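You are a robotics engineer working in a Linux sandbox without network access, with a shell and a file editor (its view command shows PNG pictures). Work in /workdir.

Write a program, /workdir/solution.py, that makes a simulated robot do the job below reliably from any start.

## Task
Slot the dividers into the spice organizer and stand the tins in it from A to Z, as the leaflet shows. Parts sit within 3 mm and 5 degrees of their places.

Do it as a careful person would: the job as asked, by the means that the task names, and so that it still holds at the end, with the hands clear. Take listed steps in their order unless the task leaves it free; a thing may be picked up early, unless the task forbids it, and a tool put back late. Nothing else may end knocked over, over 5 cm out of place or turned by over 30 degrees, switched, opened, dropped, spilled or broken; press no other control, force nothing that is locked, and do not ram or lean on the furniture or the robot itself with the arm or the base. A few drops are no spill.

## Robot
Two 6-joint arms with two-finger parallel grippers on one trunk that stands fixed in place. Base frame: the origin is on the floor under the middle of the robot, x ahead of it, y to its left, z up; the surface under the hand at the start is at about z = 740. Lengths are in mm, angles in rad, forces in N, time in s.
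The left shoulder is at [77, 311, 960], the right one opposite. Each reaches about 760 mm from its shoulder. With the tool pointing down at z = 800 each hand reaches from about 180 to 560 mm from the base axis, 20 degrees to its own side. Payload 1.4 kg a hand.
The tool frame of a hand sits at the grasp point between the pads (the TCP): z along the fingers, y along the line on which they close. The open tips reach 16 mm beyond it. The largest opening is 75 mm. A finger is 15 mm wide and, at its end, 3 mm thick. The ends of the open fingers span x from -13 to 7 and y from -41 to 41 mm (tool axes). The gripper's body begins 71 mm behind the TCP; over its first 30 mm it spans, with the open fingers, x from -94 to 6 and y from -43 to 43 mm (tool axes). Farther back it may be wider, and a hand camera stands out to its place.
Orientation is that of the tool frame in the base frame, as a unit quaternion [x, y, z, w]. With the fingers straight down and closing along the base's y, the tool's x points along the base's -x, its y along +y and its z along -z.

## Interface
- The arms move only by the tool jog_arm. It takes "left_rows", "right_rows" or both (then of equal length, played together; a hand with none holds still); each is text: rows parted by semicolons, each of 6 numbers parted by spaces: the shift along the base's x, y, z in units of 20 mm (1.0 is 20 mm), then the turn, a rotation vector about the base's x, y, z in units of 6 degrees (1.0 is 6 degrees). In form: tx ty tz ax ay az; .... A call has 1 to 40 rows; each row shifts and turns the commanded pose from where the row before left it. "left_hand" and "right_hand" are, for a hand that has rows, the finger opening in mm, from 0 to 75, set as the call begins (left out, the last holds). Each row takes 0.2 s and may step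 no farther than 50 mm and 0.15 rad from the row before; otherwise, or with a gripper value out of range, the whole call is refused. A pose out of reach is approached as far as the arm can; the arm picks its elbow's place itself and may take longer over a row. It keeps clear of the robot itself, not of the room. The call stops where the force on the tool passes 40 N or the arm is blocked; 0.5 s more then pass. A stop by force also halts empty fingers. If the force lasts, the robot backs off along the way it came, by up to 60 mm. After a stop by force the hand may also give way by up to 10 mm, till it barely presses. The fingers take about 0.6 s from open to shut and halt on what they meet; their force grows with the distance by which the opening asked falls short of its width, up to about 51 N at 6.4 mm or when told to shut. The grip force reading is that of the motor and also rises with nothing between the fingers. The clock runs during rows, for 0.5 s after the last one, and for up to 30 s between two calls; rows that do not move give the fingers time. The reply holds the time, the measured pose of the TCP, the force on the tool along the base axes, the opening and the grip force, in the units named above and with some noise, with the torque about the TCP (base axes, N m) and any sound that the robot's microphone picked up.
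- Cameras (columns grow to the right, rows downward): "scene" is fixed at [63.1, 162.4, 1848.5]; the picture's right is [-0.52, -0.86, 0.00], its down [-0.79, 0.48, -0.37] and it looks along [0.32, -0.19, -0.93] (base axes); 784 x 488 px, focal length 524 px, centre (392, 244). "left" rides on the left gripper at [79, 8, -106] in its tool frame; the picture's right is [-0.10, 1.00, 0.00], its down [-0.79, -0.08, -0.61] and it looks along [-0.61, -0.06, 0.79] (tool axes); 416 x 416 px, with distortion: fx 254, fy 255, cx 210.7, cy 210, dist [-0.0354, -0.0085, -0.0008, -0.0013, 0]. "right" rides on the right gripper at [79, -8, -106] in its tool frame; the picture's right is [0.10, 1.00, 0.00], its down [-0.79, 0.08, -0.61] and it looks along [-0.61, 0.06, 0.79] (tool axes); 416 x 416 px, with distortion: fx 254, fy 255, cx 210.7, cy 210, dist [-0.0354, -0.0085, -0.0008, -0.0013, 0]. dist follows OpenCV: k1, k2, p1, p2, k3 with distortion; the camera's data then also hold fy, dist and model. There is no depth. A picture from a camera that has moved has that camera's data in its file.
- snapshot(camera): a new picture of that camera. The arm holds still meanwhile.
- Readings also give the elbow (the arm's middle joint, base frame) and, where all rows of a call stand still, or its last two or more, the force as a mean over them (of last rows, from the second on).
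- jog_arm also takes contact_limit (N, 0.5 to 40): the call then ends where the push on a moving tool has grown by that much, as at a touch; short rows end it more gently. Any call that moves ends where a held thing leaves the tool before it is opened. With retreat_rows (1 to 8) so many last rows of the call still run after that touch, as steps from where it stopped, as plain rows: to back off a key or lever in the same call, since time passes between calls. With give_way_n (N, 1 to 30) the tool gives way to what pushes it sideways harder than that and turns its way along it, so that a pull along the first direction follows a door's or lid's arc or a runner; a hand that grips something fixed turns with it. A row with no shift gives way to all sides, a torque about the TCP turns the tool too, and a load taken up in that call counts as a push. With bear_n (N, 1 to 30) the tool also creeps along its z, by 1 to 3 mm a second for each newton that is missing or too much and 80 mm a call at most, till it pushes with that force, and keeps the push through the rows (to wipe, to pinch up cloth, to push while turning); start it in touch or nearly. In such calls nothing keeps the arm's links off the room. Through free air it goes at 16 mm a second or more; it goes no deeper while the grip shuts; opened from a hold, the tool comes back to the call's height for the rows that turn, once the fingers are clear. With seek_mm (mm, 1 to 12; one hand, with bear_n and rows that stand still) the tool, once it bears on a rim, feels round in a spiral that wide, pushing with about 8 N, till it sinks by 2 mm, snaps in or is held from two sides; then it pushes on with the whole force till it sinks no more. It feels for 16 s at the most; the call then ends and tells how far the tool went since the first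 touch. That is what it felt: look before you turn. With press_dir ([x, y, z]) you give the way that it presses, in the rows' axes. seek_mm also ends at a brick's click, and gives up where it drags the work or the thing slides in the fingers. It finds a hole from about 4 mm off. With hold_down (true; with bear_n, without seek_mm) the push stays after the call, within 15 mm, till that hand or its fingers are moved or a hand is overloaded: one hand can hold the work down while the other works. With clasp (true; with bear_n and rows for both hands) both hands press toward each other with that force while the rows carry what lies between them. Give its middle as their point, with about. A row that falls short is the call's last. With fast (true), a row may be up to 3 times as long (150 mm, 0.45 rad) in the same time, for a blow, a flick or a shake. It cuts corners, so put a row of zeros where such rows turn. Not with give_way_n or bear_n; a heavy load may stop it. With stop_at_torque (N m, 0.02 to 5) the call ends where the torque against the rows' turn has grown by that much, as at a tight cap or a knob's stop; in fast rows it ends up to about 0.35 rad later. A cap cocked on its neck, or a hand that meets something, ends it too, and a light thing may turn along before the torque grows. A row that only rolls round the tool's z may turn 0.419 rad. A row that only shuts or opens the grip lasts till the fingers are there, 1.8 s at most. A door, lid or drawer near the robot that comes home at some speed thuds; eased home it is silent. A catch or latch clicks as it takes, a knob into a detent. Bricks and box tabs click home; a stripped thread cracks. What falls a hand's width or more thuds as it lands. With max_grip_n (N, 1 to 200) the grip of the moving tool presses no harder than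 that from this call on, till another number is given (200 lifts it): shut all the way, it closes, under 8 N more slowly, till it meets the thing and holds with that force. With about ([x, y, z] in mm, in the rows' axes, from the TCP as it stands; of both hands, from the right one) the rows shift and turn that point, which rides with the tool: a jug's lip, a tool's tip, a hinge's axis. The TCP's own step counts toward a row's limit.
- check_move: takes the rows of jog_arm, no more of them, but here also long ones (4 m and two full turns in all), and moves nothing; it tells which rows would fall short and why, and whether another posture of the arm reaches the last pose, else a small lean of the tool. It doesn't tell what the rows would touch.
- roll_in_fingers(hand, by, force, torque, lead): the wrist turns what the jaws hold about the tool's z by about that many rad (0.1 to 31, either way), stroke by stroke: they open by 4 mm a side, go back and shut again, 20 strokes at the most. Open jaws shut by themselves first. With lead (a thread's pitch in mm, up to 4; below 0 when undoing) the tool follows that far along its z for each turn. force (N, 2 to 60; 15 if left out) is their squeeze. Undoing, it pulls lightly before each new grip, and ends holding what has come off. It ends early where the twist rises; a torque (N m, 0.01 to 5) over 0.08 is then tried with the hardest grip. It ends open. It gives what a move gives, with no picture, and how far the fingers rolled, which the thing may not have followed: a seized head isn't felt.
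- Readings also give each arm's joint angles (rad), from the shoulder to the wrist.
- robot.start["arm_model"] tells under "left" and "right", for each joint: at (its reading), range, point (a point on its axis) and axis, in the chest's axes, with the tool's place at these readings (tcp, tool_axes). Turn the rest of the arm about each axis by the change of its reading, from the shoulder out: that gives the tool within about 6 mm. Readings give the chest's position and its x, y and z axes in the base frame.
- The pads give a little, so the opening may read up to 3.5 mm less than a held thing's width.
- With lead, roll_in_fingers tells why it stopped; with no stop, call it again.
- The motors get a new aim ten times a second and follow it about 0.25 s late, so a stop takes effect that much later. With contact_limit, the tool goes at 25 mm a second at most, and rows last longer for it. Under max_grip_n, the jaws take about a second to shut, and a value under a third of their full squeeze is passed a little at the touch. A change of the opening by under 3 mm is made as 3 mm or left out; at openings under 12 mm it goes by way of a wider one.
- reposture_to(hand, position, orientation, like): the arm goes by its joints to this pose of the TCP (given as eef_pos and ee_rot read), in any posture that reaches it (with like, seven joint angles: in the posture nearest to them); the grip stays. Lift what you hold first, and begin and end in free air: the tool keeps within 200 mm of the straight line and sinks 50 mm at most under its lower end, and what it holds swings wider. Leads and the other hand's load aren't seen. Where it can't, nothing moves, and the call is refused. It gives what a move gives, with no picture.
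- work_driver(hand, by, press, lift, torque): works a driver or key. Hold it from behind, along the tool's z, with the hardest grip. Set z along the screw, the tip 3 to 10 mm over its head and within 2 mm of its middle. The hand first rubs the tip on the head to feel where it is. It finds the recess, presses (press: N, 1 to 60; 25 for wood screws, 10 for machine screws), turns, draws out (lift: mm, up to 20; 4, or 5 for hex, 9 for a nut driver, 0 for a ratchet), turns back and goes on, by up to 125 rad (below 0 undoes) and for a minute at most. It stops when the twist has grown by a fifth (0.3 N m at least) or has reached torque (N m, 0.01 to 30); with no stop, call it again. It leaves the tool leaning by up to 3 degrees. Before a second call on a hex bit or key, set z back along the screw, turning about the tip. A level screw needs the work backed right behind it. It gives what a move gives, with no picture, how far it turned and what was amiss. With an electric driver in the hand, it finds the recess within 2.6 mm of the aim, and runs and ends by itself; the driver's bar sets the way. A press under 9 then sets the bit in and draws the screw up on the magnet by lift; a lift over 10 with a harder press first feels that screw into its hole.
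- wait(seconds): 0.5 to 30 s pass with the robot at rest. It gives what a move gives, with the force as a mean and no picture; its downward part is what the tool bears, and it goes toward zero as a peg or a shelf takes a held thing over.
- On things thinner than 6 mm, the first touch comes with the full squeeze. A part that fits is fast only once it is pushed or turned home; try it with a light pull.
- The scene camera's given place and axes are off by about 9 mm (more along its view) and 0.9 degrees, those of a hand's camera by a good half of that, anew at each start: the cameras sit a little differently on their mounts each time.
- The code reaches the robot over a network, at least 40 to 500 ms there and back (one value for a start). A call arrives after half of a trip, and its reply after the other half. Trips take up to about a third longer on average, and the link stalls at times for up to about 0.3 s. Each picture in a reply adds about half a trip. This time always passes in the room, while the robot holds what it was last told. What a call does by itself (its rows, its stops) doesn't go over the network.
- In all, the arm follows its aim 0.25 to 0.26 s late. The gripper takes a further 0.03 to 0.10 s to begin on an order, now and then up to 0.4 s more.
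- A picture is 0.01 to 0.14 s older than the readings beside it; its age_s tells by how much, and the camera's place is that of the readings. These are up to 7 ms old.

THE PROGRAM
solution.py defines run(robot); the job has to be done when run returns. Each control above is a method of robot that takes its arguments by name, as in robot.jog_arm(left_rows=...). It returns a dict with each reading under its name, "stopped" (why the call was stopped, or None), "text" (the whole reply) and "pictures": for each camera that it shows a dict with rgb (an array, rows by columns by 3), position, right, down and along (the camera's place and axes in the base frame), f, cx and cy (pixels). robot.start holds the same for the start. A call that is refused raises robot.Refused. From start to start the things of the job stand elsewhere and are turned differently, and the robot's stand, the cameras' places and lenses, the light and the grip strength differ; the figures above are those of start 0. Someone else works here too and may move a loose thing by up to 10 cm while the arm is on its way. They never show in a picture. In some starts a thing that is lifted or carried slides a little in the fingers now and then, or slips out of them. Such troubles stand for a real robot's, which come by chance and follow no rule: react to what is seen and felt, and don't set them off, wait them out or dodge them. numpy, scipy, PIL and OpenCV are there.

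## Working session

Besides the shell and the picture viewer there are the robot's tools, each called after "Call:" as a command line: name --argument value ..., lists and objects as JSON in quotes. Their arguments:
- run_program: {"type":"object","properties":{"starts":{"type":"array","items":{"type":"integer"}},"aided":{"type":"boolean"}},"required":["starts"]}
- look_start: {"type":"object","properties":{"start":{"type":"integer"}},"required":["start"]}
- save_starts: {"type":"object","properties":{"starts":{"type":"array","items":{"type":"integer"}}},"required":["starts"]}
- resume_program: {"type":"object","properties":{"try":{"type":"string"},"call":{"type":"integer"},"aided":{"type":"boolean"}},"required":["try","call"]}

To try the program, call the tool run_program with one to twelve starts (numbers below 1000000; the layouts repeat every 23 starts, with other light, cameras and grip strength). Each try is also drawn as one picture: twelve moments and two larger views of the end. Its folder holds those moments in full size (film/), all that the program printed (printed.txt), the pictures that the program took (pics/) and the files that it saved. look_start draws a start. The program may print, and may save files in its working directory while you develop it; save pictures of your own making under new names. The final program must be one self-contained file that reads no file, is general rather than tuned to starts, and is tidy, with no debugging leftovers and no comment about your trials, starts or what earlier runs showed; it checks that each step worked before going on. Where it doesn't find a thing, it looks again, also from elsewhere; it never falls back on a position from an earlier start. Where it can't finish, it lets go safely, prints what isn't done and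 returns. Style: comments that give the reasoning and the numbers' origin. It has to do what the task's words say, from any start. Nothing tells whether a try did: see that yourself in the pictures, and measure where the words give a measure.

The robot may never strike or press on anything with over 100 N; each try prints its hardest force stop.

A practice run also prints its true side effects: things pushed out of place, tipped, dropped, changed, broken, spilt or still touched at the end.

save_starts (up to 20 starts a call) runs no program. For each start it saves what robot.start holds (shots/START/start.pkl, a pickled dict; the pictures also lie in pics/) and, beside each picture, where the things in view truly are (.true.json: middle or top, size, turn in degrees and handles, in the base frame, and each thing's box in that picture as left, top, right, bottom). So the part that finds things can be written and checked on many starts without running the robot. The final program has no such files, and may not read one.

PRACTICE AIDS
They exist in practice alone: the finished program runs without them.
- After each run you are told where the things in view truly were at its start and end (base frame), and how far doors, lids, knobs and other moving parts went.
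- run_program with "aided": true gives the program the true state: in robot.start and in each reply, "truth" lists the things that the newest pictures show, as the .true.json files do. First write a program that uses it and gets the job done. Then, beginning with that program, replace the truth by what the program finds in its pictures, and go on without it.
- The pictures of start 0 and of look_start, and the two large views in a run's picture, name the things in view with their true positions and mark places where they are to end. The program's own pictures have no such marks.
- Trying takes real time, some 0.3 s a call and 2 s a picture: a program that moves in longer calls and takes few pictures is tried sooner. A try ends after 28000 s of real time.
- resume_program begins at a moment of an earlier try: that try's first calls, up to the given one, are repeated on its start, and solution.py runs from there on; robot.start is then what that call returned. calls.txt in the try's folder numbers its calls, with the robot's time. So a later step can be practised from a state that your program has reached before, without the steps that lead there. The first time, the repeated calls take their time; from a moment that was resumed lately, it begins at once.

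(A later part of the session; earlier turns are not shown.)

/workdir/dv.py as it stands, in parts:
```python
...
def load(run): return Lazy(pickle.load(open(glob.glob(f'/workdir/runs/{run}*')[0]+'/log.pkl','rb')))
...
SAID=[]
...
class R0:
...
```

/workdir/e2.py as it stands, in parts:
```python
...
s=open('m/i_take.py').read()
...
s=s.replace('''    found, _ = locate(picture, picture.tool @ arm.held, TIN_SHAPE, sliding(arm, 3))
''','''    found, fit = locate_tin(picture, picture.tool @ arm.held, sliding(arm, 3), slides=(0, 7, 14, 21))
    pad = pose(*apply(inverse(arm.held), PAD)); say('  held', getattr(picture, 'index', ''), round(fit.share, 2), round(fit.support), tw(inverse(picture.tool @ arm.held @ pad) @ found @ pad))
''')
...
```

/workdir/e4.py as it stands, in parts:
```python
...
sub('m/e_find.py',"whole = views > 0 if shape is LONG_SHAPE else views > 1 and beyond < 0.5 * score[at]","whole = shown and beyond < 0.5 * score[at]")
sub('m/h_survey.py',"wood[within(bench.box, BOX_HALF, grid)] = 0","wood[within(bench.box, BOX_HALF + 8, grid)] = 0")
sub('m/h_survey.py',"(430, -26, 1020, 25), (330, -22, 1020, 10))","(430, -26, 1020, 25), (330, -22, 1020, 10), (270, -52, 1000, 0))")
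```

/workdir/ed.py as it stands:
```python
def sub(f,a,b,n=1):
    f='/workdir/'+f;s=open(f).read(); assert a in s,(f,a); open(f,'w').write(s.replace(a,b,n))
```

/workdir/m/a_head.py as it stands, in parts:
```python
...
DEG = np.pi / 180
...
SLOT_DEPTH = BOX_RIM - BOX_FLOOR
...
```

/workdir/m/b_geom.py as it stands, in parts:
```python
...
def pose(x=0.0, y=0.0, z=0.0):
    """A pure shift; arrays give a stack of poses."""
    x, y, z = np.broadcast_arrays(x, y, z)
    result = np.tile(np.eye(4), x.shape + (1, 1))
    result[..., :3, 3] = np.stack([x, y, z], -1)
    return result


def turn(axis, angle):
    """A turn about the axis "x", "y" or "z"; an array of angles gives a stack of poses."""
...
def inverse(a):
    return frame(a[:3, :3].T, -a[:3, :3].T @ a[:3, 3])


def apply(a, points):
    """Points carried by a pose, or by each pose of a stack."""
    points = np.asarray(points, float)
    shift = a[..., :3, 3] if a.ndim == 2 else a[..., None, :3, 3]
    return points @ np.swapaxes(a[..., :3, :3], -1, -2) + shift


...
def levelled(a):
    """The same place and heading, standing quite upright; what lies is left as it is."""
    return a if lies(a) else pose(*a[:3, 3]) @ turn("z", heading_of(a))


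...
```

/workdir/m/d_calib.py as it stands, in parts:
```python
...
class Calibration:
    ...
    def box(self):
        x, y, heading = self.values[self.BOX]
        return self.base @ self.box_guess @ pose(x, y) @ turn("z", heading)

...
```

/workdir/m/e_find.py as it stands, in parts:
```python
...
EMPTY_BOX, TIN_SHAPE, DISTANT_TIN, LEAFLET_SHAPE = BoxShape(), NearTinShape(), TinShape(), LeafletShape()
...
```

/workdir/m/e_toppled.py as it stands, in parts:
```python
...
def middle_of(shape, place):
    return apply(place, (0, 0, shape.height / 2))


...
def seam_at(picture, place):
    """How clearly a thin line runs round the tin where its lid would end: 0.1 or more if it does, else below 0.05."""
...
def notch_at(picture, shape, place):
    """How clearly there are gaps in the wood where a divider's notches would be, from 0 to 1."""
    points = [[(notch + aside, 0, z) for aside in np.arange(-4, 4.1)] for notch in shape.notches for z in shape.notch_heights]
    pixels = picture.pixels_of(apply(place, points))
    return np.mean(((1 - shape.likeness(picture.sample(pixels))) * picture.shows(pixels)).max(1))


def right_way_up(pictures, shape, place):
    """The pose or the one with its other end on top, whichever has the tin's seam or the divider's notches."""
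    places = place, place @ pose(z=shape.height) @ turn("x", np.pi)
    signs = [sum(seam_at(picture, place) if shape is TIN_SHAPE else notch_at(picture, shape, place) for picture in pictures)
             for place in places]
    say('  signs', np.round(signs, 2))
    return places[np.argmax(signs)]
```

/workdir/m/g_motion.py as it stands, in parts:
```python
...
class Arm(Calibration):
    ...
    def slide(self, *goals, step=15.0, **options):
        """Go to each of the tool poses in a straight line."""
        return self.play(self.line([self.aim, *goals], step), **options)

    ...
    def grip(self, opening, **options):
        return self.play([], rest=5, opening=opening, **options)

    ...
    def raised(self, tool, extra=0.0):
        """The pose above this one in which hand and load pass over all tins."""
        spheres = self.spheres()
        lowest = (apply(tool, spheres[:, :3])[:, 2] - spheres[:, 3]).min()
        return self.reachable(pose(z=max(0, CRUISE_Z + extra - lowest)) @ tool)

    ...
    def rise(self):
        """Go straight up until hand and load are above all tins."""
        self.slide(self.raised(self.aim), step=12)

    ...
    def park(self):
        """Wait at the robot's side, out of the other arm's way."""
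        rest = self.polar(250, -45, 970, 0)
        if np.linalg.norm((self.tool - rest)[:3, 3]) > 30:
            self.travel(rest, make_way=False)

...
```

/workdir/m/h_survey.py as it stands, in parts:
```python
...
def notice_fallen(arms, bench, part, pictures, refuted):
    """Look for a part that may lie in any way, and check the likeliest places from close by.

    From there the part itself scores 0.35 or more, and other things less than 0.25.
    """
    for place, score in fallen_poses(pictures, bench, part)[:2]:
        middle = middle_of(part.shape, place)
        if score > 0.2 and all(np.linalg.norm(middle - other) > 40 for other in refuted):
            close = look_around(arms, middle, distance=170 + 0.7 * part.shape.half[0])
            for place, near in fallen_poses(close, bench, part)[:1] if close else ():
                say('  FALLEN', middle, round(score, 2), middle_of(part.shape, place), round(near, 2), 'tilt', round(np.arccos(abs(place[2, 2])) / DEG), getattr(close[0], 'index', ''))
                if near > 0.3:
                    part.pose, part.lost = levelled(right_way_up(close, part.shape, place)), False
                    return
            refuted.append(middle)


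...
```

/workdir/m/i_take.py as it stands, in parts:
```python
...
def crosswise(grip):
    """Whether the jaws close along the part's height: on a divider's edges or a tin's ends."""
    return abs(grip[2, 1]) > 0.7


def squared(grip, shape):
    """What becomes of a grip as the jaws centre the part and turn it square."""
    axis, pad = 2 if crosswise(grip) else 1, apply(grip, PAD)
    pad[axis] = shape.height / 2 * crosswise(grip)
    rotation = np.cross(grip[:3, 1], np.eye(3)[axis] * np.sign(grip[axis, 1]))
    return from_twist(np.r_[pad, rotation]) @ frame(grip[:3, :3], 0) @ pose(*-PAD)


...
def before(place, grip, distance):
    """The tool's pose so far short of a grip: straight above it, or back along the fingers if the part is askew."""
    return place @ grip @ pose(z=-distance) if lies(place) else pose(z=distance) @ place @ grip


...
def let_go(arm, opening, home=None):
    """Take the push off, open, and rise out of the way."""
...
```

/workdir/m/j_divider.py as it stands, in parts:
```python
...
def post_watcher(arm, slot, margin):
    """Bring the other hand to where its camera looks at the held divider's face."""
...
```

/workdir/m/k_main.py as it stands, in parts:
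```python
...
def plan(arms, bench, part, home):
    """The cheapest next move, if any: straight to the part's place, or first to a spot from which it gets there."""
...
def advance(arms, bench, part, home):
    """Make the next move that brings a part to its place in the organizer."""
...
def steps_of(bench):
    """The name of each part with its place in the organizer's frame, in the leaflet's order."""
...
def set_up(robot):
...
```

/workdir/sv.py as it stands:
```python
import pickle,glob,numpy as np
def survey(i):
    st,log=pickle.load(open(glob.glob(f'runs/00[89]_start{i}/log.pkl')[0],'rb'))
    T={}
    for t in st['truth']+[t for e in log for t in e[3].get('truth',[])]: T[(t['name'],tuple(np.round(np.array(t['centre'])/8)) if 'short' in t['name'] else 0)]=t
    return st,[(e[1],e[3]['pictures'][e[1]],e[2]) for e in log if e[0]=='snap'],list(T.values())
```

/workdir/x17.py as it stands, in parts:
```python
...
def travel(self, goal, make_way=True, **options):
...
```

```bash
cd /workdir; cat t87.py; cat t71.py; cat dv.py; ls /tmp/fallen_* | head -30
```

```text
from t85 import *
def one(c):
    r,k,idx=c;P=load(r);ps=[P[i] for i in idx];b=bench_at(ps[0]);part=b.parts[k];t0=time.time()
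    F=fallen_poses(ps,b,part);SAID.clear();T=right_way_up(ps,part.shape,F[0][0])
    line=f'{r[-2:]} {part.name[:6]} {time.time()-t0:.0f}s {np.round([s for _,s in F],2)} {middle_of(part.shape,T).round()} tilt {np.arccos(T[2,2])/DEG:.0f} {SAID[-1][1]}'
    im=big(ps[1],.9,.8);show(im,ps[1],inverse(ps[1].camera)@T,part.shape,.9,(0,255,0),12);txt(im,line[:12])
    pickle.dump((T,k,ps[0].e),open(f'/tmp/fallen_{r}_{k}.pkl','wb'))
    return line,im
if __name__=='__main__':
    R=Pool(2).map(one,cases(),1);print('\n'.join(l for l,_ in R));grid([i[:280] for _,i in R],5)
# kinematic dry run of the whole job on all layouts
from dv import *
from multiprocessing import Pool
def fake_play(self,path,rest=2,opening=None,touching=False,**o):
    if len(path):
        if not np.isfinite(path).all() or np.array(path)[:,2].min()<-1.3: raise Trouble(f"the {self.hand} arm cannot reach")
        self.minroom=min(getattr(self,'minroom',9),joint_room(np.array(path)).min())
        self.command=forward(self.hand,path[-1])
    self.reply=dict(self.reply);h=self.hand
    self.reply[h+'_eef_pos']=self.command[:3,3];self.reply[h+'_ee_rot']=Rotation.from_matrix(self.command[:3,:3]).as_quat()
    if opening is not None: self.reply[h+'_gripper_width']=opening
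Arm.play=fake_play
Arm.look=lambda self: True
def scene(i):
    f=f'/tmp/scene{i}.pkl'
    if not os.path.exists(f):
        A,P,T=calibrated(i);P=P['left']+P['right'];arms,bench=set_up(R0);bench.move_box(tpose(T[0]))
        bench.leaflet,bench.bare=find_leaflet(P),plain_table(P);notice_tins(bench,P);notice_dividers(bench,P)
        sh=[t for t in T if 'short' in t['name']]
        for p in bench.parts:
            c=[t for t in T if t['name']==p.name]
            if 'short' in p.name: c=sh[bench.parts.index(p):]
            if c: p.pose=tpose(c[0])
        pickle.dump((bench.box,bench.leaflet,bench.bare,[p.pose for p in bench.parts]),open(f,'wb'))
    return pickle.load(open(f,'rb'))
def one(a):
    i,seed=a;rng=np.random.default_rng(seed*100+i)
    arms,bench=set_up(R0);box,bench.leaflet,bench.bare,poses=scene(i)
    J=pose(*rng.normal(size=2)*5*(seed>0))
    bench.move_box(J@box);bench.leaflet=J@bench.leaflet
    for p,q in zip(bench.parts,poses):
        if q is not None: p.pose,p.lost=J@q,False
    for arm in arms:
        if seed: arm.values[:6]=rng.normal(size=6)*np.array([.3,.5,.5,2.5,2,2])*DEG
        arm.park()
    out=[];t0=time.time()
    for part,(_,home0) in zip(bench.parts,steps_of(bench)):
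        if part.pose is None: continue
        s='';how=HANDLING[part.shape]
        for k in range(8):
            try:
                m=plan(arms,bench,part,home0)
                if m is None: raise Trouble('none')
                arm=m.arm;home=inverse(bench.box)@m.goal
                s+=f"{arm.hand[0]}{lean_of(m.grip)/DEG:.0f}"
                if part.home is not None:
                    arm.travel(arm.raised(m.goal@m.grip));part.done=True;break
                if arm.part is None:
                    part.tried.append(m.start@m.grip)
                    hover=arm.raised(m.start@m.grip)
                    if lean_of(m.grip)>32*DEG:
                        first=viewpoint(arm,apply(m.start,(0,0,50)),200,yaw_of(hover),25*DEG,bench.solids())
                        if first is not None: arm.travel(first,opening=how.wide)
                        else: s+='v'
                    arm.travel(hover,opening=how.wide);arm.slide(m.start@m.grip);arm.grip(2*part.shape.half[1])
                    b=joints_for(arm.hand,arm.command)[2]+1.33
                    if b<.4: s+=f'b{b:.2f}'
                    arm.part,arm.held=part,inverse(squared(m.grip,part.shape));s+="R"*int(abs(m.grip[1,2])>.1);arm.rise()
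                part.tried.append(m.goal@m.grip)
                if not m.final:
                    arm.travel(arm.raised(m.goal@m.grip));arm.slide(m.goal@m.grip);let_go(arm,how.wide);s+='>';continue
                if part.shape is TIN_SHAPE: arm.travel(arm.raised(m.goal@m.grip))
                else:
                    arm.travel(m.goal@pose(z=SLOT_DEPTH+18)@m.grip);post_watcher(arm,m.goal,16)
                    w=arm.other;v=apply(inverse(m.goal),(w.tool@w.mount)[:3,3])-[0,0,45]
                    s+=f'w{np.arctan2(abs(v[0]),abs(v[1]))/DEG:.0f}/{np.linalg.norm(v):.0f}'*int(np.arctan2(abs(v[0]),abs(v[1]))>33*DEG or np.linalg.norm(v)>380)
                arm.slide(m.goal@m.grip);let_go(arm,how.narrow,home)
                if part.shape is not TIN_SHAPE or lean_of(m.grip)<27*DEG: part.done=True;break
                s+='.'
            except Trouble as e:
                s+='['+str(e)[:24]+']'
                for x in arms: x.rise()
        if not part.done:
            s+='FAIL';part.home=home0;bench.move_box(bench.box)
            for x in arms: x.part=None
        out.append(s)
    n=0
    for arm,x in product(arms,(-85,85)):
        try: n+=arm.view(apply(bench.box,(x,0,TIN_HEIGHT)),230,0,5) is not None
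        except Trouble as e: out.append('[insp '+str(e)[:20]+']')
    odd=[f'{p.name[:3]}:{s[:110]}' for p,s in zip(bench.parts+[Part('---',None)]*4,out) if any(c in s for c in '[FwbvR>')]
    return f'{i%23}/{seed} {time.time()-t0:.0f}s i{n} room {min(a.minroom for a in arms):.2f} '+' '.join(odd)
if __name__=='__main__':
    jobs=[(23+i,s) for i in eval(sys.argv[1]) for s in eval(sys.argv[2])]
    print('\n'.join(Pool(2).map(one,jobs,1)))
import os;os.environ['OPENBLAS_NUM_THREADS']='1'
import glob,pickle,sys,time
for f in sorted(glob.glob('/workdir/m/[a-y]_*.py')): exec(compile(open(f).read(),f,'exec'))
np.set_printoptions(precision=2,suppress=True,linewidth=190)
cv2.setNumThreads(1)
from sv import survey
def big(p,s=1,g=1): return cv2.resize((255*(np.clip(p.rgb[...,::-1],0,255)/255)**g).astype(np.uint8),None,fx=s,fy=s,interpolation=cv2.INTER_CUBIC)
def dots(im,uv,s=1,col=(0,255,0),r=10):
    for u in np.reshape(uv,(-1,2)):
        if abs(u).max()<3000: cv2.circle(im,(int((u[0]+.5)*s*16-8),int((u[1]+.5)*s*16-8)),r,col,-1,cv2.LINE_AA,4)
def show(im,p,T,shape,s=1,col=(0,255,0),r=10): dots(im,p.project(apply(T,shape.edges(inverse(T)[:3,3])[:,0])),s,col,r)
def txt(im,t,at=(4,16)): cv2.putText(im,str(t),at,0,.5,(0,0,0),3);cv2.putText(im,str(t),at,0,.5,(0,255,255),1)
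def grid(ims,n,name='s'):
    ims=list(ims)
    while len(ims)%n: ims.append(np.zeros_like(ims[0]))
    cv2.imwrite(f'/workdir/v/{name}.png',np.vstack([np.hstack(ims[i:i+n]) for i in range(0,len(ims),n)]))
def tw(T): return to_twist(T)*[1,1,1,57.3,57.3,57.3]
def tpose(t): return pose(t['centre'][0],t['centre'][1],t['foot_top_z'][0])@turn('z',t['yaw']*DEG)
def calibrated(i):
    st,V,T=survey(i);C=pickle.load(open('/workdir/cal.pkl','rb'))[i];A={};P={}
    for h in C:
        c=A[h]=Calibration(h);c.values,c.base,c.white,c.box_guess=C[h]
        P[h]=[Picture(c,p,r[h+'_gripper_width']) for cam,p,r in V if cam==h]
    return A,P,T
class Lazy:
    def __init__(self,L): self.L=L;self.c={}
    def __len__(self): return len(self.L)
    def __iter__(self): return (self.make(k) for k in range(len(self.L)))
    def make(self,k):
        e=self.L[k];c=Calibration(e['hand']);c.values,c.base,c.white,c.box_guess=e['cal']
        p=Picture(c,e['data'],e['opening']);p.truth=e['truth'];p.tag=e['tag'];p.e=e;p.index=k;return p
    def __getitem__(self,k):
        if isinstance(k,slice): return [self[i] for i in range(len(self.L))[k]]
        if k not in self.c: self.c[k]=self.make(k)
        return self.c[k]
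    def tagged(self,t): return (self.make(k) for k,e in enumerate(self.L) if e['tag'].startswith(t))
def load(run): return Lazy(pickle.load(open(glob.glob(f'/workdir/runs/{run}*')[0]+'/log.pkl','rb')))
def checkpoint(*a): pass
SAID=[]
def say(*a): SAID.append(a)
class TinStub: half=np.array([20.,20.]);height=70.;rounding=20.
def shape_of(n): return LONG_SHAPE if 'long' in n else SHORT_SHAPE if 'short' in n else TinStub
def world(i):
    T=survey(23+i)[2];bench=Bench();bench.box=tpose(T[0])
    bench.parts=[Part(t['name'],shape_of(t['name']),tpose(t)) for t in T[1:]]
    A={h:Calibration(h) for h in SIDE}
    for a in A.values(): a.bench=bench
    return bench,A
def tpl(): pass

class R0:
    start={h+'_ee_rot':[0,1,0,0] for h in SIDE}|{h+'_eef_pos':[260,460*SIDE[h],970] for h in SIDE}|{h+'_gripper_width':75 for h in SIDE}
def bench_at(p):
    arms,b=set_up(R0);b.box,b.leaflet=p.e['box'],p.e['leaflet']
    for q,v in zip(b.parts,p.e['parts']): q.pose,q.lost,q.home=v
    return b
def final_cal(P,n=None):
    """give the survey pictures their arm's final calibration"""
    for h in SIDE:
        last=[p for p in P if p.e['hand']==h and p.e['leaflet'] is not None][0].arm
        for p in P[:n]:
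            if p.e['hand']==h: p.arm=last;p.develop()
def said():
    for s in SAID:
        if s[0]!='   fit': print(*s)
    SAID.clear()
/tmp/fallen_045_start47_7.pkl
/tmp/fallen_045_start53_12.pkl
/tmp/fallen_045_start61_15.pkl
/tmp/fallen_048_start16_1.pkl
/tmp/fallen_048_start16_2.pkl
/tmp/fallen_048_start16_3.pkl
/tmp/fallen_048_start16_4.pkl
/tmp/fallen_048_start16_5.pkl
/tmp/fallen_048_start19_10.pkl
/tmp/fallen_048_start19_11.pkl
/tmp/fallen_048_start19_13.pkl
/tmp/fallen_048_start19_14.pkl
/tmp/fallen_048_start19_15.pkl
/tmp/fallen_048_start19_16.pkl
/tmp/fallen_048_start19_17.pkl
/tmp/fallen_048_start19_8.pkl
/tmp/fallen_048_start19_9.pkl
/tmp/fallen_048_start20_0.pkl
/tmp/fallen_048_start20_1.pkl
/tmp/fallen_048_start20_2.pkl
/tmp/fallen_048_start20_4.pkl
/tmp/fallen_048_start20_5.pkl
```

```bash
cd /workdir; cat m/e_tins.py m/e_misc.py
```

```text
def edge_maps(picture, directions=8):
    """For each direction across an edge, a map of how clearly there is such an edge, from 0 to 1."""
    smooth = cv2.GaussianBlur(picture.rgb, (0, 0), 0.8)
    scale = 8 * (cv2.blur(smooth.mean(2), (7, 7)) + 15)[..., None]
    across, down = (cv2.Sobel(smooth, -1, *order) / scale for order in ((1, 0), (0, 1)))
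    slopes = np.array([np.linalg.norm(np.cos(a) * across + np.sin(a) * down, axis=2)
                       for a in np.arange(directions) * np.pi / directions], np.float32)
    clear = np.clip((slopes - np.roll(slopes, directions // 2, 0) - 0.008) / 0.05, 0, 1)
    return np.array([cv2.GaussianBlur(layer, (0, 0), 0.8) for layer in clear])


def edge_support(picture, maps, points, tangents):
    """How well each row of points, on outlines that run along the tangents, lies on the picture's edges."""
    pixels = picture.pixels_of(points)
    along = picture.pixels_of(points + tangents) - pixels
    layer = np.rint(np.arctan2(along[..., 0], -along[..., 1]) * len(maps) / np.pi).astype(int) % len(maps)
    shown = picture.shows(pixels)
    column, row = np.moveaxis(np.rint(pixels).astype(int), -1, 0) * shown
    return (maps[layer, row, column] * shown).sum(1) / (shown.sum(1) + 5)


def scan_level(picture, z, step):
    """The points at this height that a grid of pixels shows, and which of them are worth a search."""
    height, width = picture.covered.shape
    grid = np.stack(np.meshgrid(np.arange(0.0, width, step), np.arange(0.0, height, step)), -1)
    points = picture.on_level(grid, z)
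    return points, picture.shows(grid) & on_table(points) & (np.linalg.norm(points - picture.camera[:3, 3], axis=-1) < 600)


def peaks_of(scores, most):
    peaks = np.argwhere((scores == maximum_filter(scores, 7)) & (scores > 0.15))
    return [tuple(at) for at in peaks[np.argsort(-scores[tuple(peaks.T)])[:most]]]


def standing_candidates(picture):
    """The places on the table at which the outline of a standing tin lies best on the picture's edges."""
    points, wanted = scan_level(picture, TABLE_Z + TRAY_FLOOR / 2 + TIN_HEIGHT, 2)
    lids, scores = points[wanted][:, None], np.zeros(wanted.shape, np.float32)
    toward = np.arctan2(*np.moveaxis(picture.camera[:2, 3] - lids[..., :2], -1, 0)[::-1])
    # The lid's rim, both sides, and the near half of the foot, with angles counted from the way to the eye.
    angles = toward + np.r_[np.arange(0, 360, 24), [-87] * 3, [87] * 3, -60, -20, 20, 60] * DEG
    depths = np.r_[np.zeros(15), 15, 35, 55, 15, 35, 55, np.full(4, TIN_HEIGHT)]
    upright = (depths > 0) & (depths < TIN_HEIGHT)
    scores[wanted] = edge_support(picture, edge_maps(picture), lids + ring(TinShape.RADIUS, -depths, angles),
                                  ring(1.0 - upright, upright, angles + np.pi / 2))
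    return [pose(*points[at] - [0, 0, TIN_HEIGHT]) for at in peaks_of(scores, 22)]


# The tins from A to Z, as the leaflet lists them. For each: its two colour ratios, then the logarithms
# of how much lighter the print is than the lid, and the lid's lightest part than the tin's side.
SPICES = {"anise": (-0.35, -0.44, 0.6, 1.0), "basil": (-0.42, 0.48, 0.76, 1.2), "chili": (0.88, 0.06, 0.73, 1.1),
          "dill": (-0.7, -0.02, 0.63, 0.9), "fennel": (0.01, -0.01, -0.75, 0.4), "ginger": (0.15, 1.05, -0.85, 0.4),
          "mace": (0.4, -0.18, -0.9, 0.4), "nutmeg": (0.32, 0.23, 1.0, 1.3), "oregano": (-0.02, -0.05, 0.47, 0.85),
          "pepper": (-0.01, -0.03, 1.3, 1.55), "sumac": (0.33, -0.6, 0.68, 1.1), "turmeric": (0.55, 0.65, -0.55, 0.45)}
LID = np.array([(x, y, TIN_HEIGHT) for x, y in product(np.arange(-16, 17, 1.6), repeat=2) if np.hypot(x, y) < 16])


def hue_misfit(ratios):
    """For each spice, how ill these colour ratios fit it. Glare and blur weaken a colour but keep its hue."""
    known = np.array(list(SPICES.values()))[:, :2]
    strong = np.linalg.norm(known, axis=1)
    fade = np.clip(ratios @ known.T / strong ** 2, 0.65, 1.2)
    return (np.linalg.norm(ratios[..., None, :] - fade[..., None] * known, axis=-1) / (0.06 + 0.1 * strong)) ** 2


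def read_tin(picture, place):
    """For each spice, how well a tin that stands at this place matches it, from 0 to 1."""
    known = np.array(list(SPICES.values()))
    lid = colours_at(picture, apply(place, LID))
    count = len(lid)
    if count < 0.6 * len(LID):
        return np.zeros(len(SPICES))
    # Most of a lid is plain. Sorted by brightness, the plain part lies at one end and the print at the other.
    lid = lid[np.argsort(lid.mean(1))]
    lightest = lid[-count // 16:].mean() + 6
    if lid[count // 20].mean() + lid[-count // 20].mean() < 2 * lid[count // 2].mean():
        lid = lid[::-1]
    plain = lid[count // 10:count * 4 // 10].mean(0)
    contrast = np.log((lid[-count // 16:].mean() + 6) / (plain.mean() + 6))
    misfit = hue_misfit(colour_ratios(plain)) + (np.log(np.maximum(contrast / known[:, 2], 0.1)) / 0.4) ** 2
    # Above its label the side is plain too; light from the room makes it a little warmer than the lid.
    eye = apply(inverse(place), picture.camera[:3, 3]) - [0, 0, TIN_HEIGHT]
    band = ring(TIN_RADIUS, np.array([48, 57, 60, 63, 66])[:, None], np.arctan2(eye[1], eye[0]) + np.linspace(-1, 1, 11))
    side = colours_at(picture, apply(place, band))
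    if len(side) > 15 and np.hypot(*eye[:2]) > TIN_RADIUS + 0.25 * eye[2]:
        side = np.median(side, 0)
        misfit += hue_misfit(colour_ratios(side) - [0.03, 0.06])
        misfit += ((np.log(lightest / (side.mean() + 6)) - known[:, 3]) / 0.22) ** 2
    else:
        misfit *= 1.5
    return (1 + misfit / 10) ** -3


@dataclass
class Sighting:
    pose: np.ndarray
    weight: float                # grows with how large the tin is in the pictures
    votes: np.ndarray            # for each spice


def clearness(fit):
    """From 0 to 1, how surely a fit has found a tin."""
    return np.clip((fit.share - 0.18) / 0.25, 0, 1) * min(1, fit.support / 25)


def sight_tins(picture, leaflet):
    """All that looks like a standing tin in one picture, except the tins that are printed on the leaflet."""
    found, to_sheet = [], inverse(leaflet @ LeafletShape.LEAN)
    sheet = (0, -LeafletShape.HALF, 0), (1, LeafletShape.HALF, LeafletShape.HEIGHT)
    for guess in standing_candidates(picture):
        if hidden_by([sheet], apply(to_sheet, picture.camera[:3, 3]), apply(to_sheet @ guess, [(0, 0, 10)]))[0]:
            continue
        seen = inverse(picture.camera) @ guess
        if np.linalg.norm(seen[:3, 3]) < 280:
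            # From near by its size tells how far away it is, should the arm be higher or lower than it thinks.
            ray = apply(guess, (0, 0, TIN_HEIGHT)) - picture.camera[:3, 3]
            spread = np.c_[spread_of((2.5, 2.5, 1), 0.2), np.r_[3 * ray / min(ray[2], -20), 0, 0, 0]]
            fit = fit_edges(picture, seen, TIN_SHAPE, spread, search=True, reaches=(3, 2, 2))
        else:
            fit = fit_edges(picture, seen, DISTANT_TIN, spread_of((3, 3, 1.5), 0.2), reaches=(4, 2, 2))
        place = pose(*(picture.camera @ fit.pose)[:3, 3])
        found.append(Sighting(place, (400 / np.linalg.norm(fit.pose[:3, 3])) ** 3, clearness(fit) * read_tin(picture, place)))
    return found


def merged(pictures, sightings):
    """Join the sightings (a list for each picture) of one place; a picture that shows it without a tin counts against."""
    left = sorted(((s, k) for k, found in enumerate(sightings) for s in found), key=lambda e: -e[0].votes.max())
    joined = []
    while left and left[0][0].votes.max() > 0.03:
        first = left[0][0].pose[:3, 3]
        group = {k: s for s, k in left[::-1] if np.linalg.norm(s.pose[:3, 3] - first) < 18}.values()
        left = [(s, k) for s, k in left if np.linalg.norm(s.pose[:3, 3] - first) > 1.6 * TIN_RADIUS]
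        middle = np.average([s.pose[:3, 3] for s in group], 0, [s.weight * s.votes.max() + 1e-9 for s in group])
        lid = (middle + ring(TIN_RADIUS, TIN_HEIGHT, TinShape.ROUND))
        chances = sum((400 / np.linalg.norm(middle - p.camera[:3, 3])) ** 3 for p in pictures if p.shows(p.pixels_of(lid)).all())
        weight = sum(s.weight for s in group)
        joined.append(Sighting(pose(*middle), weight, sum(s.weight * s.votes for s in group) / (max(chances, weight) + 0.3)))
    return joined


def detail_of(picture):
    """From 0 where the picture is plain to 1 on edges and print."""
    grey = cv2.GaussianBlur(np.log(picture.rgb.mean(2) + 15), (0, 0), 0.7)
    detail = np.abs(grey - cv2.GaussianBlur(grey, (0, 0), 1.5))
    grain = np.median(detail[picture.covered == 0])
    return np.clip(detail / max(0.02, 6 * grain) - 0.3, 0, 1)


def find_leaflet(pictures):
    """The pose at which the sheet covers most print and leaves least outside, by narrowing random draws."""
    prints = [cv2.GaussianBlur(detail_of(picture), (0, 0), 2.5) - 0.2 for picture in pictures]
    half, heights = LeafletShape.HALF, np.linspace(20, LeafletShape.HEIGHT - 45, 7)
    across = np.linspace(12 - half, half - 12, 12)
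    sheet, beside = list(product([0], across, heights)), list(product([0], (half + 25, -half - 25), heights))
    points = np.vstack([apply(LeafletShape.LEAN, sheet + beside), [(-35, y, 0) for y in across]])
    signs = np.where(np.arange(len(points)) < len(sheet), 1, -1)
    random = np.random.default_rng(0)
    draws = random.uniform((450, -500, -0.7), (1000, 400, 0.7), (2000, 3))
    for _ in range(6):
        spots, score = apply(pose(*draws.T[:2], TABLE_Z) @ turn("z", draws[:, 2]), points), 0
        for picture, printed in zip(pictures, prints):
            pixels = picture.pixels_of(spots)
            score += (picture.sample(pixels, printed) * picture.shows(pixels)) @ signs
        best = draws[np.argsort(-score)[:25]]
        draws = np.vstack([best, best[random.integers(0, 25, 400)] + random.normal(size=(400, 3)) * best.std(0) / 2])
    guess = pose(*best[0, :2], TABLE_Z) @ turn("z", best[0, 2])
    return refined(pictures, guess, LEAFLET_SHAPE, spread_of((12, 12, 0.1), (0.1, 0.1, 3)))[0]


def plate_side(pictures, box):
    """The organizer's pose, turned round if need be so that its name plate is on the -y wall.

    The plate is black and 88 x 23 mm. Of the two long walls only one may be in view: then the plate
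    is on that one, or else on the other.
    """
    vote = 0.0
    for picture, side in product(pictures, (-1, 1)):
        eye = apply(inverse(box), picture.camera[:3, 3]) - [0, side * BOX_HALF[1], BOX_RIM / 2]
        plate, wall = (colours_at(picture, apply(box, list(product(xs, [side * BOX_HALF[1]], (21, 27, 33)))))
                       for xs in (np.arange(-40, 41, 5), np.r_[-100:-54:5, 55:101:5]))
        if side * eye[1] > 0.25 * np.linalg.norm(eye) and len(plate) > 40 and len(wall) > 25:
            # Wood has much more red than blue, and the plate has none.
            warmth = [np.percentile(colour_ratios(colours).sum(1), 70) for colours in (plate, wall)]
            vote += side * np.clip(1 - 2 * warmth[0] / max(warmth[1], 0.3), -1, 1) * side * eye[1] / np.linalg.norm(eye) ** 3
    say('plate', vote * 1e5)
    return box @ turn("z", np.pi) if vote > 0 else box


BARE_STEP = 5.0


def plain_table(pictures):
    """The points of a grid on which the table or a tray is bare, and how far each is from anything else."""
    # Beyond the table's edge lies a wooden floor.
    maps = [np.float32((cv2.dilate(detail_of(picture), np.ones((3, 3))) < 0.5) & (colour_ratios(picture.rgb)[..., 0] < 0.15))
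            for picture in pictures]
    grid = table_grid(BARE_STEP, TABLE_Z + TRAY_FLOOR / 2)
    bare = np.pad(cv2.medianBlur(np.uint8(carved(pictures, maps, grid) > 0.4), 3), 1)
    return grid, BARE_STEP * cv2.distanceTransform(bare, cv2.DIST_L2, 5)[1:-1, 1:-1]
```

```bash
cd /workdir; cat ed.py; python3 - <<'E'
from ed import sub
sub('m/e_toppled.py','''    """The pose or the one with its other end on top, whichever has the tin's seam or the divider's notches."""
    places = place, place @ pose(z=shape.height) @ turn("x", np.pi)
    signs = [sum(seam_at(picture, place) if shape is TIN_SHAPE else notch_at(picture, shape, place) for picture in pictures)
             for place in places]
''','''    """The pose or the one with its other end on top, whichever has the tin's seam or the divider's notches.

    Where those are hidden, a part that only leans is taken not to have turned over.
    """
    places = place, place @ pose(z=shape.height) @ turn("x", np.pi)
    signs = [sum(seam_at(picture, place) if shape is TIN_SHAPE else notch_at(picture, shape, place) for picture in pictures)
             + 0.1 * place[2, 2] for place in places]
''')
sub('m/h_survey.py','From there the part itself scores 0.35 or more, and other things less than 0.25.','From there the part itself scores 0.3 or more, and other things less than 0.25.')
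sub('m/h_survey.py','if near > 0.3:','if near > 0.26:')
E
cat > t88.py <<'E'
# kinematic dry run of the recovery of fallen parts
from t71 import *
def fake_grasp(arm,part,grip,opening):
    arm.slide(before(part.pose,grip,35));arm.slide(part.pose@grip);arm.grip(part.shape.height if crosswise(grip) else 2*part.shape.half[1])
    arm.part,arm.held=part,inverse(squared(grip,part.shape))
import dv
G=plan.__globals__
G['grasp']=fake_grasp;G['sight']=lambda *a:None
def fcheck(arm,part,picture,place,grip): part.lost=False
G['check_room']=fcheck
G['gauge_tin']=lambda arm:None
G['touch_down']=lambda arm,place,d: arm.slide(pose(z=-4)@place@inverse(arm.held))
def fslot(arm,home,o):
    arm.travel(arm.bench.box@home@pose(z=SLOT_DEPTH+18)@inverse(arm.held));post_watcher(arm,arm.bench.box@home,16);arm.part.done=True;let_go(arm,o,home)
def fstand(arm,home,o):
    arm.travel(arm.raised(arm.bench.box@home@inverse(arm.held)));arm.part.done=True;let_go(arm,o,home)
G['slot_in']=fslot;G['stand_in']=fstand;G['centre']=lambda *a:None
def one(f):
    T,k,e=pickle.load(open(f,'rb'));run=f.split('_',1)[1].rsplit('_',1)[0]
    cp=pickle.load(open(sorted(glob.glob(f'/workdir/runs/{run}*/cp*.pkl'))[0],'rb'))
    arms,b=set_up(R0);b.box,b.leaflet,b.bare=e['box'],e['leaflet'],cp['bare']
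    for q,v in zip(b.parts,e['parts']): q.pose,q.lost,q.home=v
    for a,d in zip(arms,cp['arms']): a.values,a.base=d['values'],d['base']
    part=b.parts[k];part.pose,part.lost=levelled(T),False
    for a in arms: a.park()
    home=steps_of(b)[k][1];SAID.clear();t0=time.time();out=''
    for _ in range(8):
        try: advance(arms,b,part,home)
        except Trouble as t:
            SAID.append(('TR',str(t)))
            for a in arms: a.rise()
        if part.done: break
    return f'{run} {k} {part.name[:6]} tilt {np.arccos(T[2,2])/DEG:.0f} at {apply(inverse(b.box),middle_of(part.shape,T)).round()} done {part.done} {time.time()-t0:.0f}s\n'+'\n'.join('    '+' '.join(map(str,s))[:130] for s in [s for s in SAID if s[0] in('PLAN','TR','MEET','CROSSWISE')][:6])
if __name__=='__main__':
    print('\n'.join(Pool(2).map(one,sorted(glob.glob('/tmp/fallen_'+sys.argv[1]+'*')),1)))
E
timeout 560 python3 t88.py '' 2>&1 | tail -90
```

```text
def sub(f,a,b,n=1):
    f='/workdir/'+f;s=open(f).read(); assert a in s,(f,a); open(f,'w').write(s.replace(a,b,n))
048_start16 1 short  tilt 86 at [-35.  15.  34.] done False 14s
    CROSSWISE right -28 15 4.3 [ 467.5  -160.14  772.19]
    TR the hands cannot meet to pass the short divider
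    TR the hands cannot meet to pass the short divider
    TR the hands cannot meet to pass the short divider
    TR the hands cannot meet to pass the short divider
    TR the hands cannot meet to pass the short divider
048_start16 2 short  tilt 92 at [ 63. 107.   3.] done True 5s
    CROSSWISE right 40 0 3.2 [ 494.89 -273.07  743.69]
    MEET 310 90 315 45 [-28.   0.  25.] 45 gap 16 cost 5.1
    PLAN short divider left lean 0 x 0.0 roll 28 cost 14.7 (array([375.,   5.]), np.False_) [ 494.89 -273.07]
    TR there is no free way for the left arm
    PLAN short divider left lean 0 x 0.0 roll 28 cost 14.8 (array([375., -40.]), np.False_) [ 494.89 -273.07]
    TR there is no free way for the left arm
048_start16 3 short  tilt 93 at [ 62. 107.   3.] done True 5s
    CROSSWISE right 40 0 2.9 [ 495.58 -271.72  743.54]
    MEET 310 90 315 45 [-28.   0.  25.] 45 gap 16 cost 5.1
    PLAN short divider left lean 0 x 0.0 roll 28 cost 14.6 (array([375.,   5.]), np.False_) [ 495.58 -271.72]
    TR there is no free way for the left arm
    PLAN short divider left lean 0 x 0.0 roll 28 cost 14.8 (array([375., -40.]), np.False_) [ 495.58 -271.72]
    TR there is no free way for the left arm
048_start16 4 short  tilt 94 at [ 62. 107.   2.] done True 5s
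    CROSSWISE right 40 0 3.4 [ 495.39 -272.09  743.73]
    MEET 310 90 315 45 [-28.   0.  25.] 45 gap 16 cost 5.1
    PLAN short divider left lean 0 x 0.0 roll 28 cost 14.6 (array([375.,   5.]), np.False_) [ 495.39 -272.09]
    TR there is no free way for the left arm
    PLAN short divider left lean 0 x 0.0 roll 28 cost 14.7 (array([375., -40.]), np.False_) [ 495.39 -272.09]
    TR there is no free way for the left arm
048_start16 5 long d tilt 88 at [ 93. 129.   9.] done False 22s
    CROSSWISE right 28 15 1.5 [ 508.58 -293.62  748.57]
    MEET 310 90 315 30 [-33.   0.  25.] 45 gap 22 cost 3.9
    PLAN long divider left lean 0 x -32.0 roll 28 cost 14.1 True [ 508.58 -293.62]
    TR there is no free way for the left arm
    PLAN long divider left lean 0 x -32.0 roll 28 cost 19.1 True [ 508.58 -293.62]
    TR there is no free way for the left arm
048_start19 10 fennel tilt 61 at [94. 32. 63.] done True 1s
    PLAN fennel tin left lean 0 x 0.0 roll 0 cost 3.9 True [458.51  12.39]
048_start19 11 ginger tilt 86 at [205. -27.  20.] done True 6s
    CROSSWISE left 0.0 0.0 3.6 [485.03 162.15 757.11]
    PLAN ginger tin right lean 55 x 0.0 roll 0 cost 6.1 True [362.5  -70.31]
048_start19 13 nutmeg tilt 89 at [-116. -156.   18.] done False 28s
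    TR neither hand gets at the nutmeg tin
    TR neither hand gets at the nutmeg tin
    TR neither hand gets at the nutmeg tin
    TR neither hand gets at the nutmeg tin
    TR neither hand gets at the nutmeg tin
    TR neither hand gets at the nutmeg tin
048_start19 14 oregan tilt 54 at [ 31. -14.  66.] done True 0s
    PLAN oregano tin right lean 20 x 0.0 roll 0 cost 2.7 True [525.3  -24.39]
048_start19 15 pepper tilt 90 at [287. -52.  21.] done True 4s
    PLAN pepper tin left lean -45 x 0.0 roll 0 cost 11.4 True [581.98 235.85]
048_start19 16 sumac  tilt 85 at [ 138. -129.   17.] done True 5s
    CROSSWISE left 0.0 0.0 8.5 [582.09  75.42 753.79]
    PLAN sumac tin right lean 50 x 0.0 roll 0 cost 6.4 True [362.5  -70.31]
048_start19 17 turmer tilt 38 at [27. 49. 96.] done True 0s
    PLAN turmeric tin right lean 50 x 0.0 roll 0 cost 4.7 True [448.43 -40.4 ]
048_start19 8 chili  tilt 87 at [-38. 166.  23.] done True 4s
    PLAN chili tin right lean 69 x 0.0 roll 0 cost 11.6 True [279.49 -86.64]
048_start19 9 dill t tilt 38 at [141. -39.  47.] done True 0s
    PLAN dill tin right lean 20 x 0.0 roll 0 cost 3.6 True [546.34  96.85]
048_start20 0 short  tilt 78 at [-19.  23.  39.] done False 3s
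    TR neither hand gets at the short divider
    TR neither hand gets at the short divider
    TR neither hand gets at the short divider
    TR neither hand gets at the short divider
    TR neither hand gets at the short divider
    TR neither hand gets at the short divider
048_start20 1 short  tilt 87 at [115.   0.  32.] done False 3s
    TR neither hand gets at the short divider
    TR neither hand gets at the short divider
    TR neither hand gets at the short divider
    TR neither hand gets at the short divider
    TR neither hand gets at the short divider
    TR neither hand gets at the short divider
048_start20 2 short  tilt 78 at [-19.  23.  36.] done False 3s
    TR neither hand gets at the short divider
    TR neither hand gets at the short divider
    TR neither hand gets at the short divider
    TR neither hand gets at the short divider
    TR neither hand gets at the short divider
    TR neither hand gets at the short divider
048_start20 4 short  tilt 33 at [303. -44.  29.] done True 0s
    PLAN short divider right lean 5 x 0.0 roll 0 cost 0.7 True [ 360.75 -488.9 ]
048_start20 5 long d tilt 90 at [163.  94.   9.] done False 17s
    CROSSWISE right -28 0 1.7 [ 471.79 -338.47  748.41]
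    MEET 310 90 345 30 [32. -0. 25.] 10 gap 37 cost 2.4
    TR there is no free way for the left arm
    MEET 310 0 330 45 [32. -0. 25.] 15 gap 34 cost 2.5
    PLAN long divider left lean 0 x 23.0 roll 28 cost 21.1 (array([405., 380.]), np.False_) [ 471.79 -338.47]
    TR there is no free way for the left arm
```

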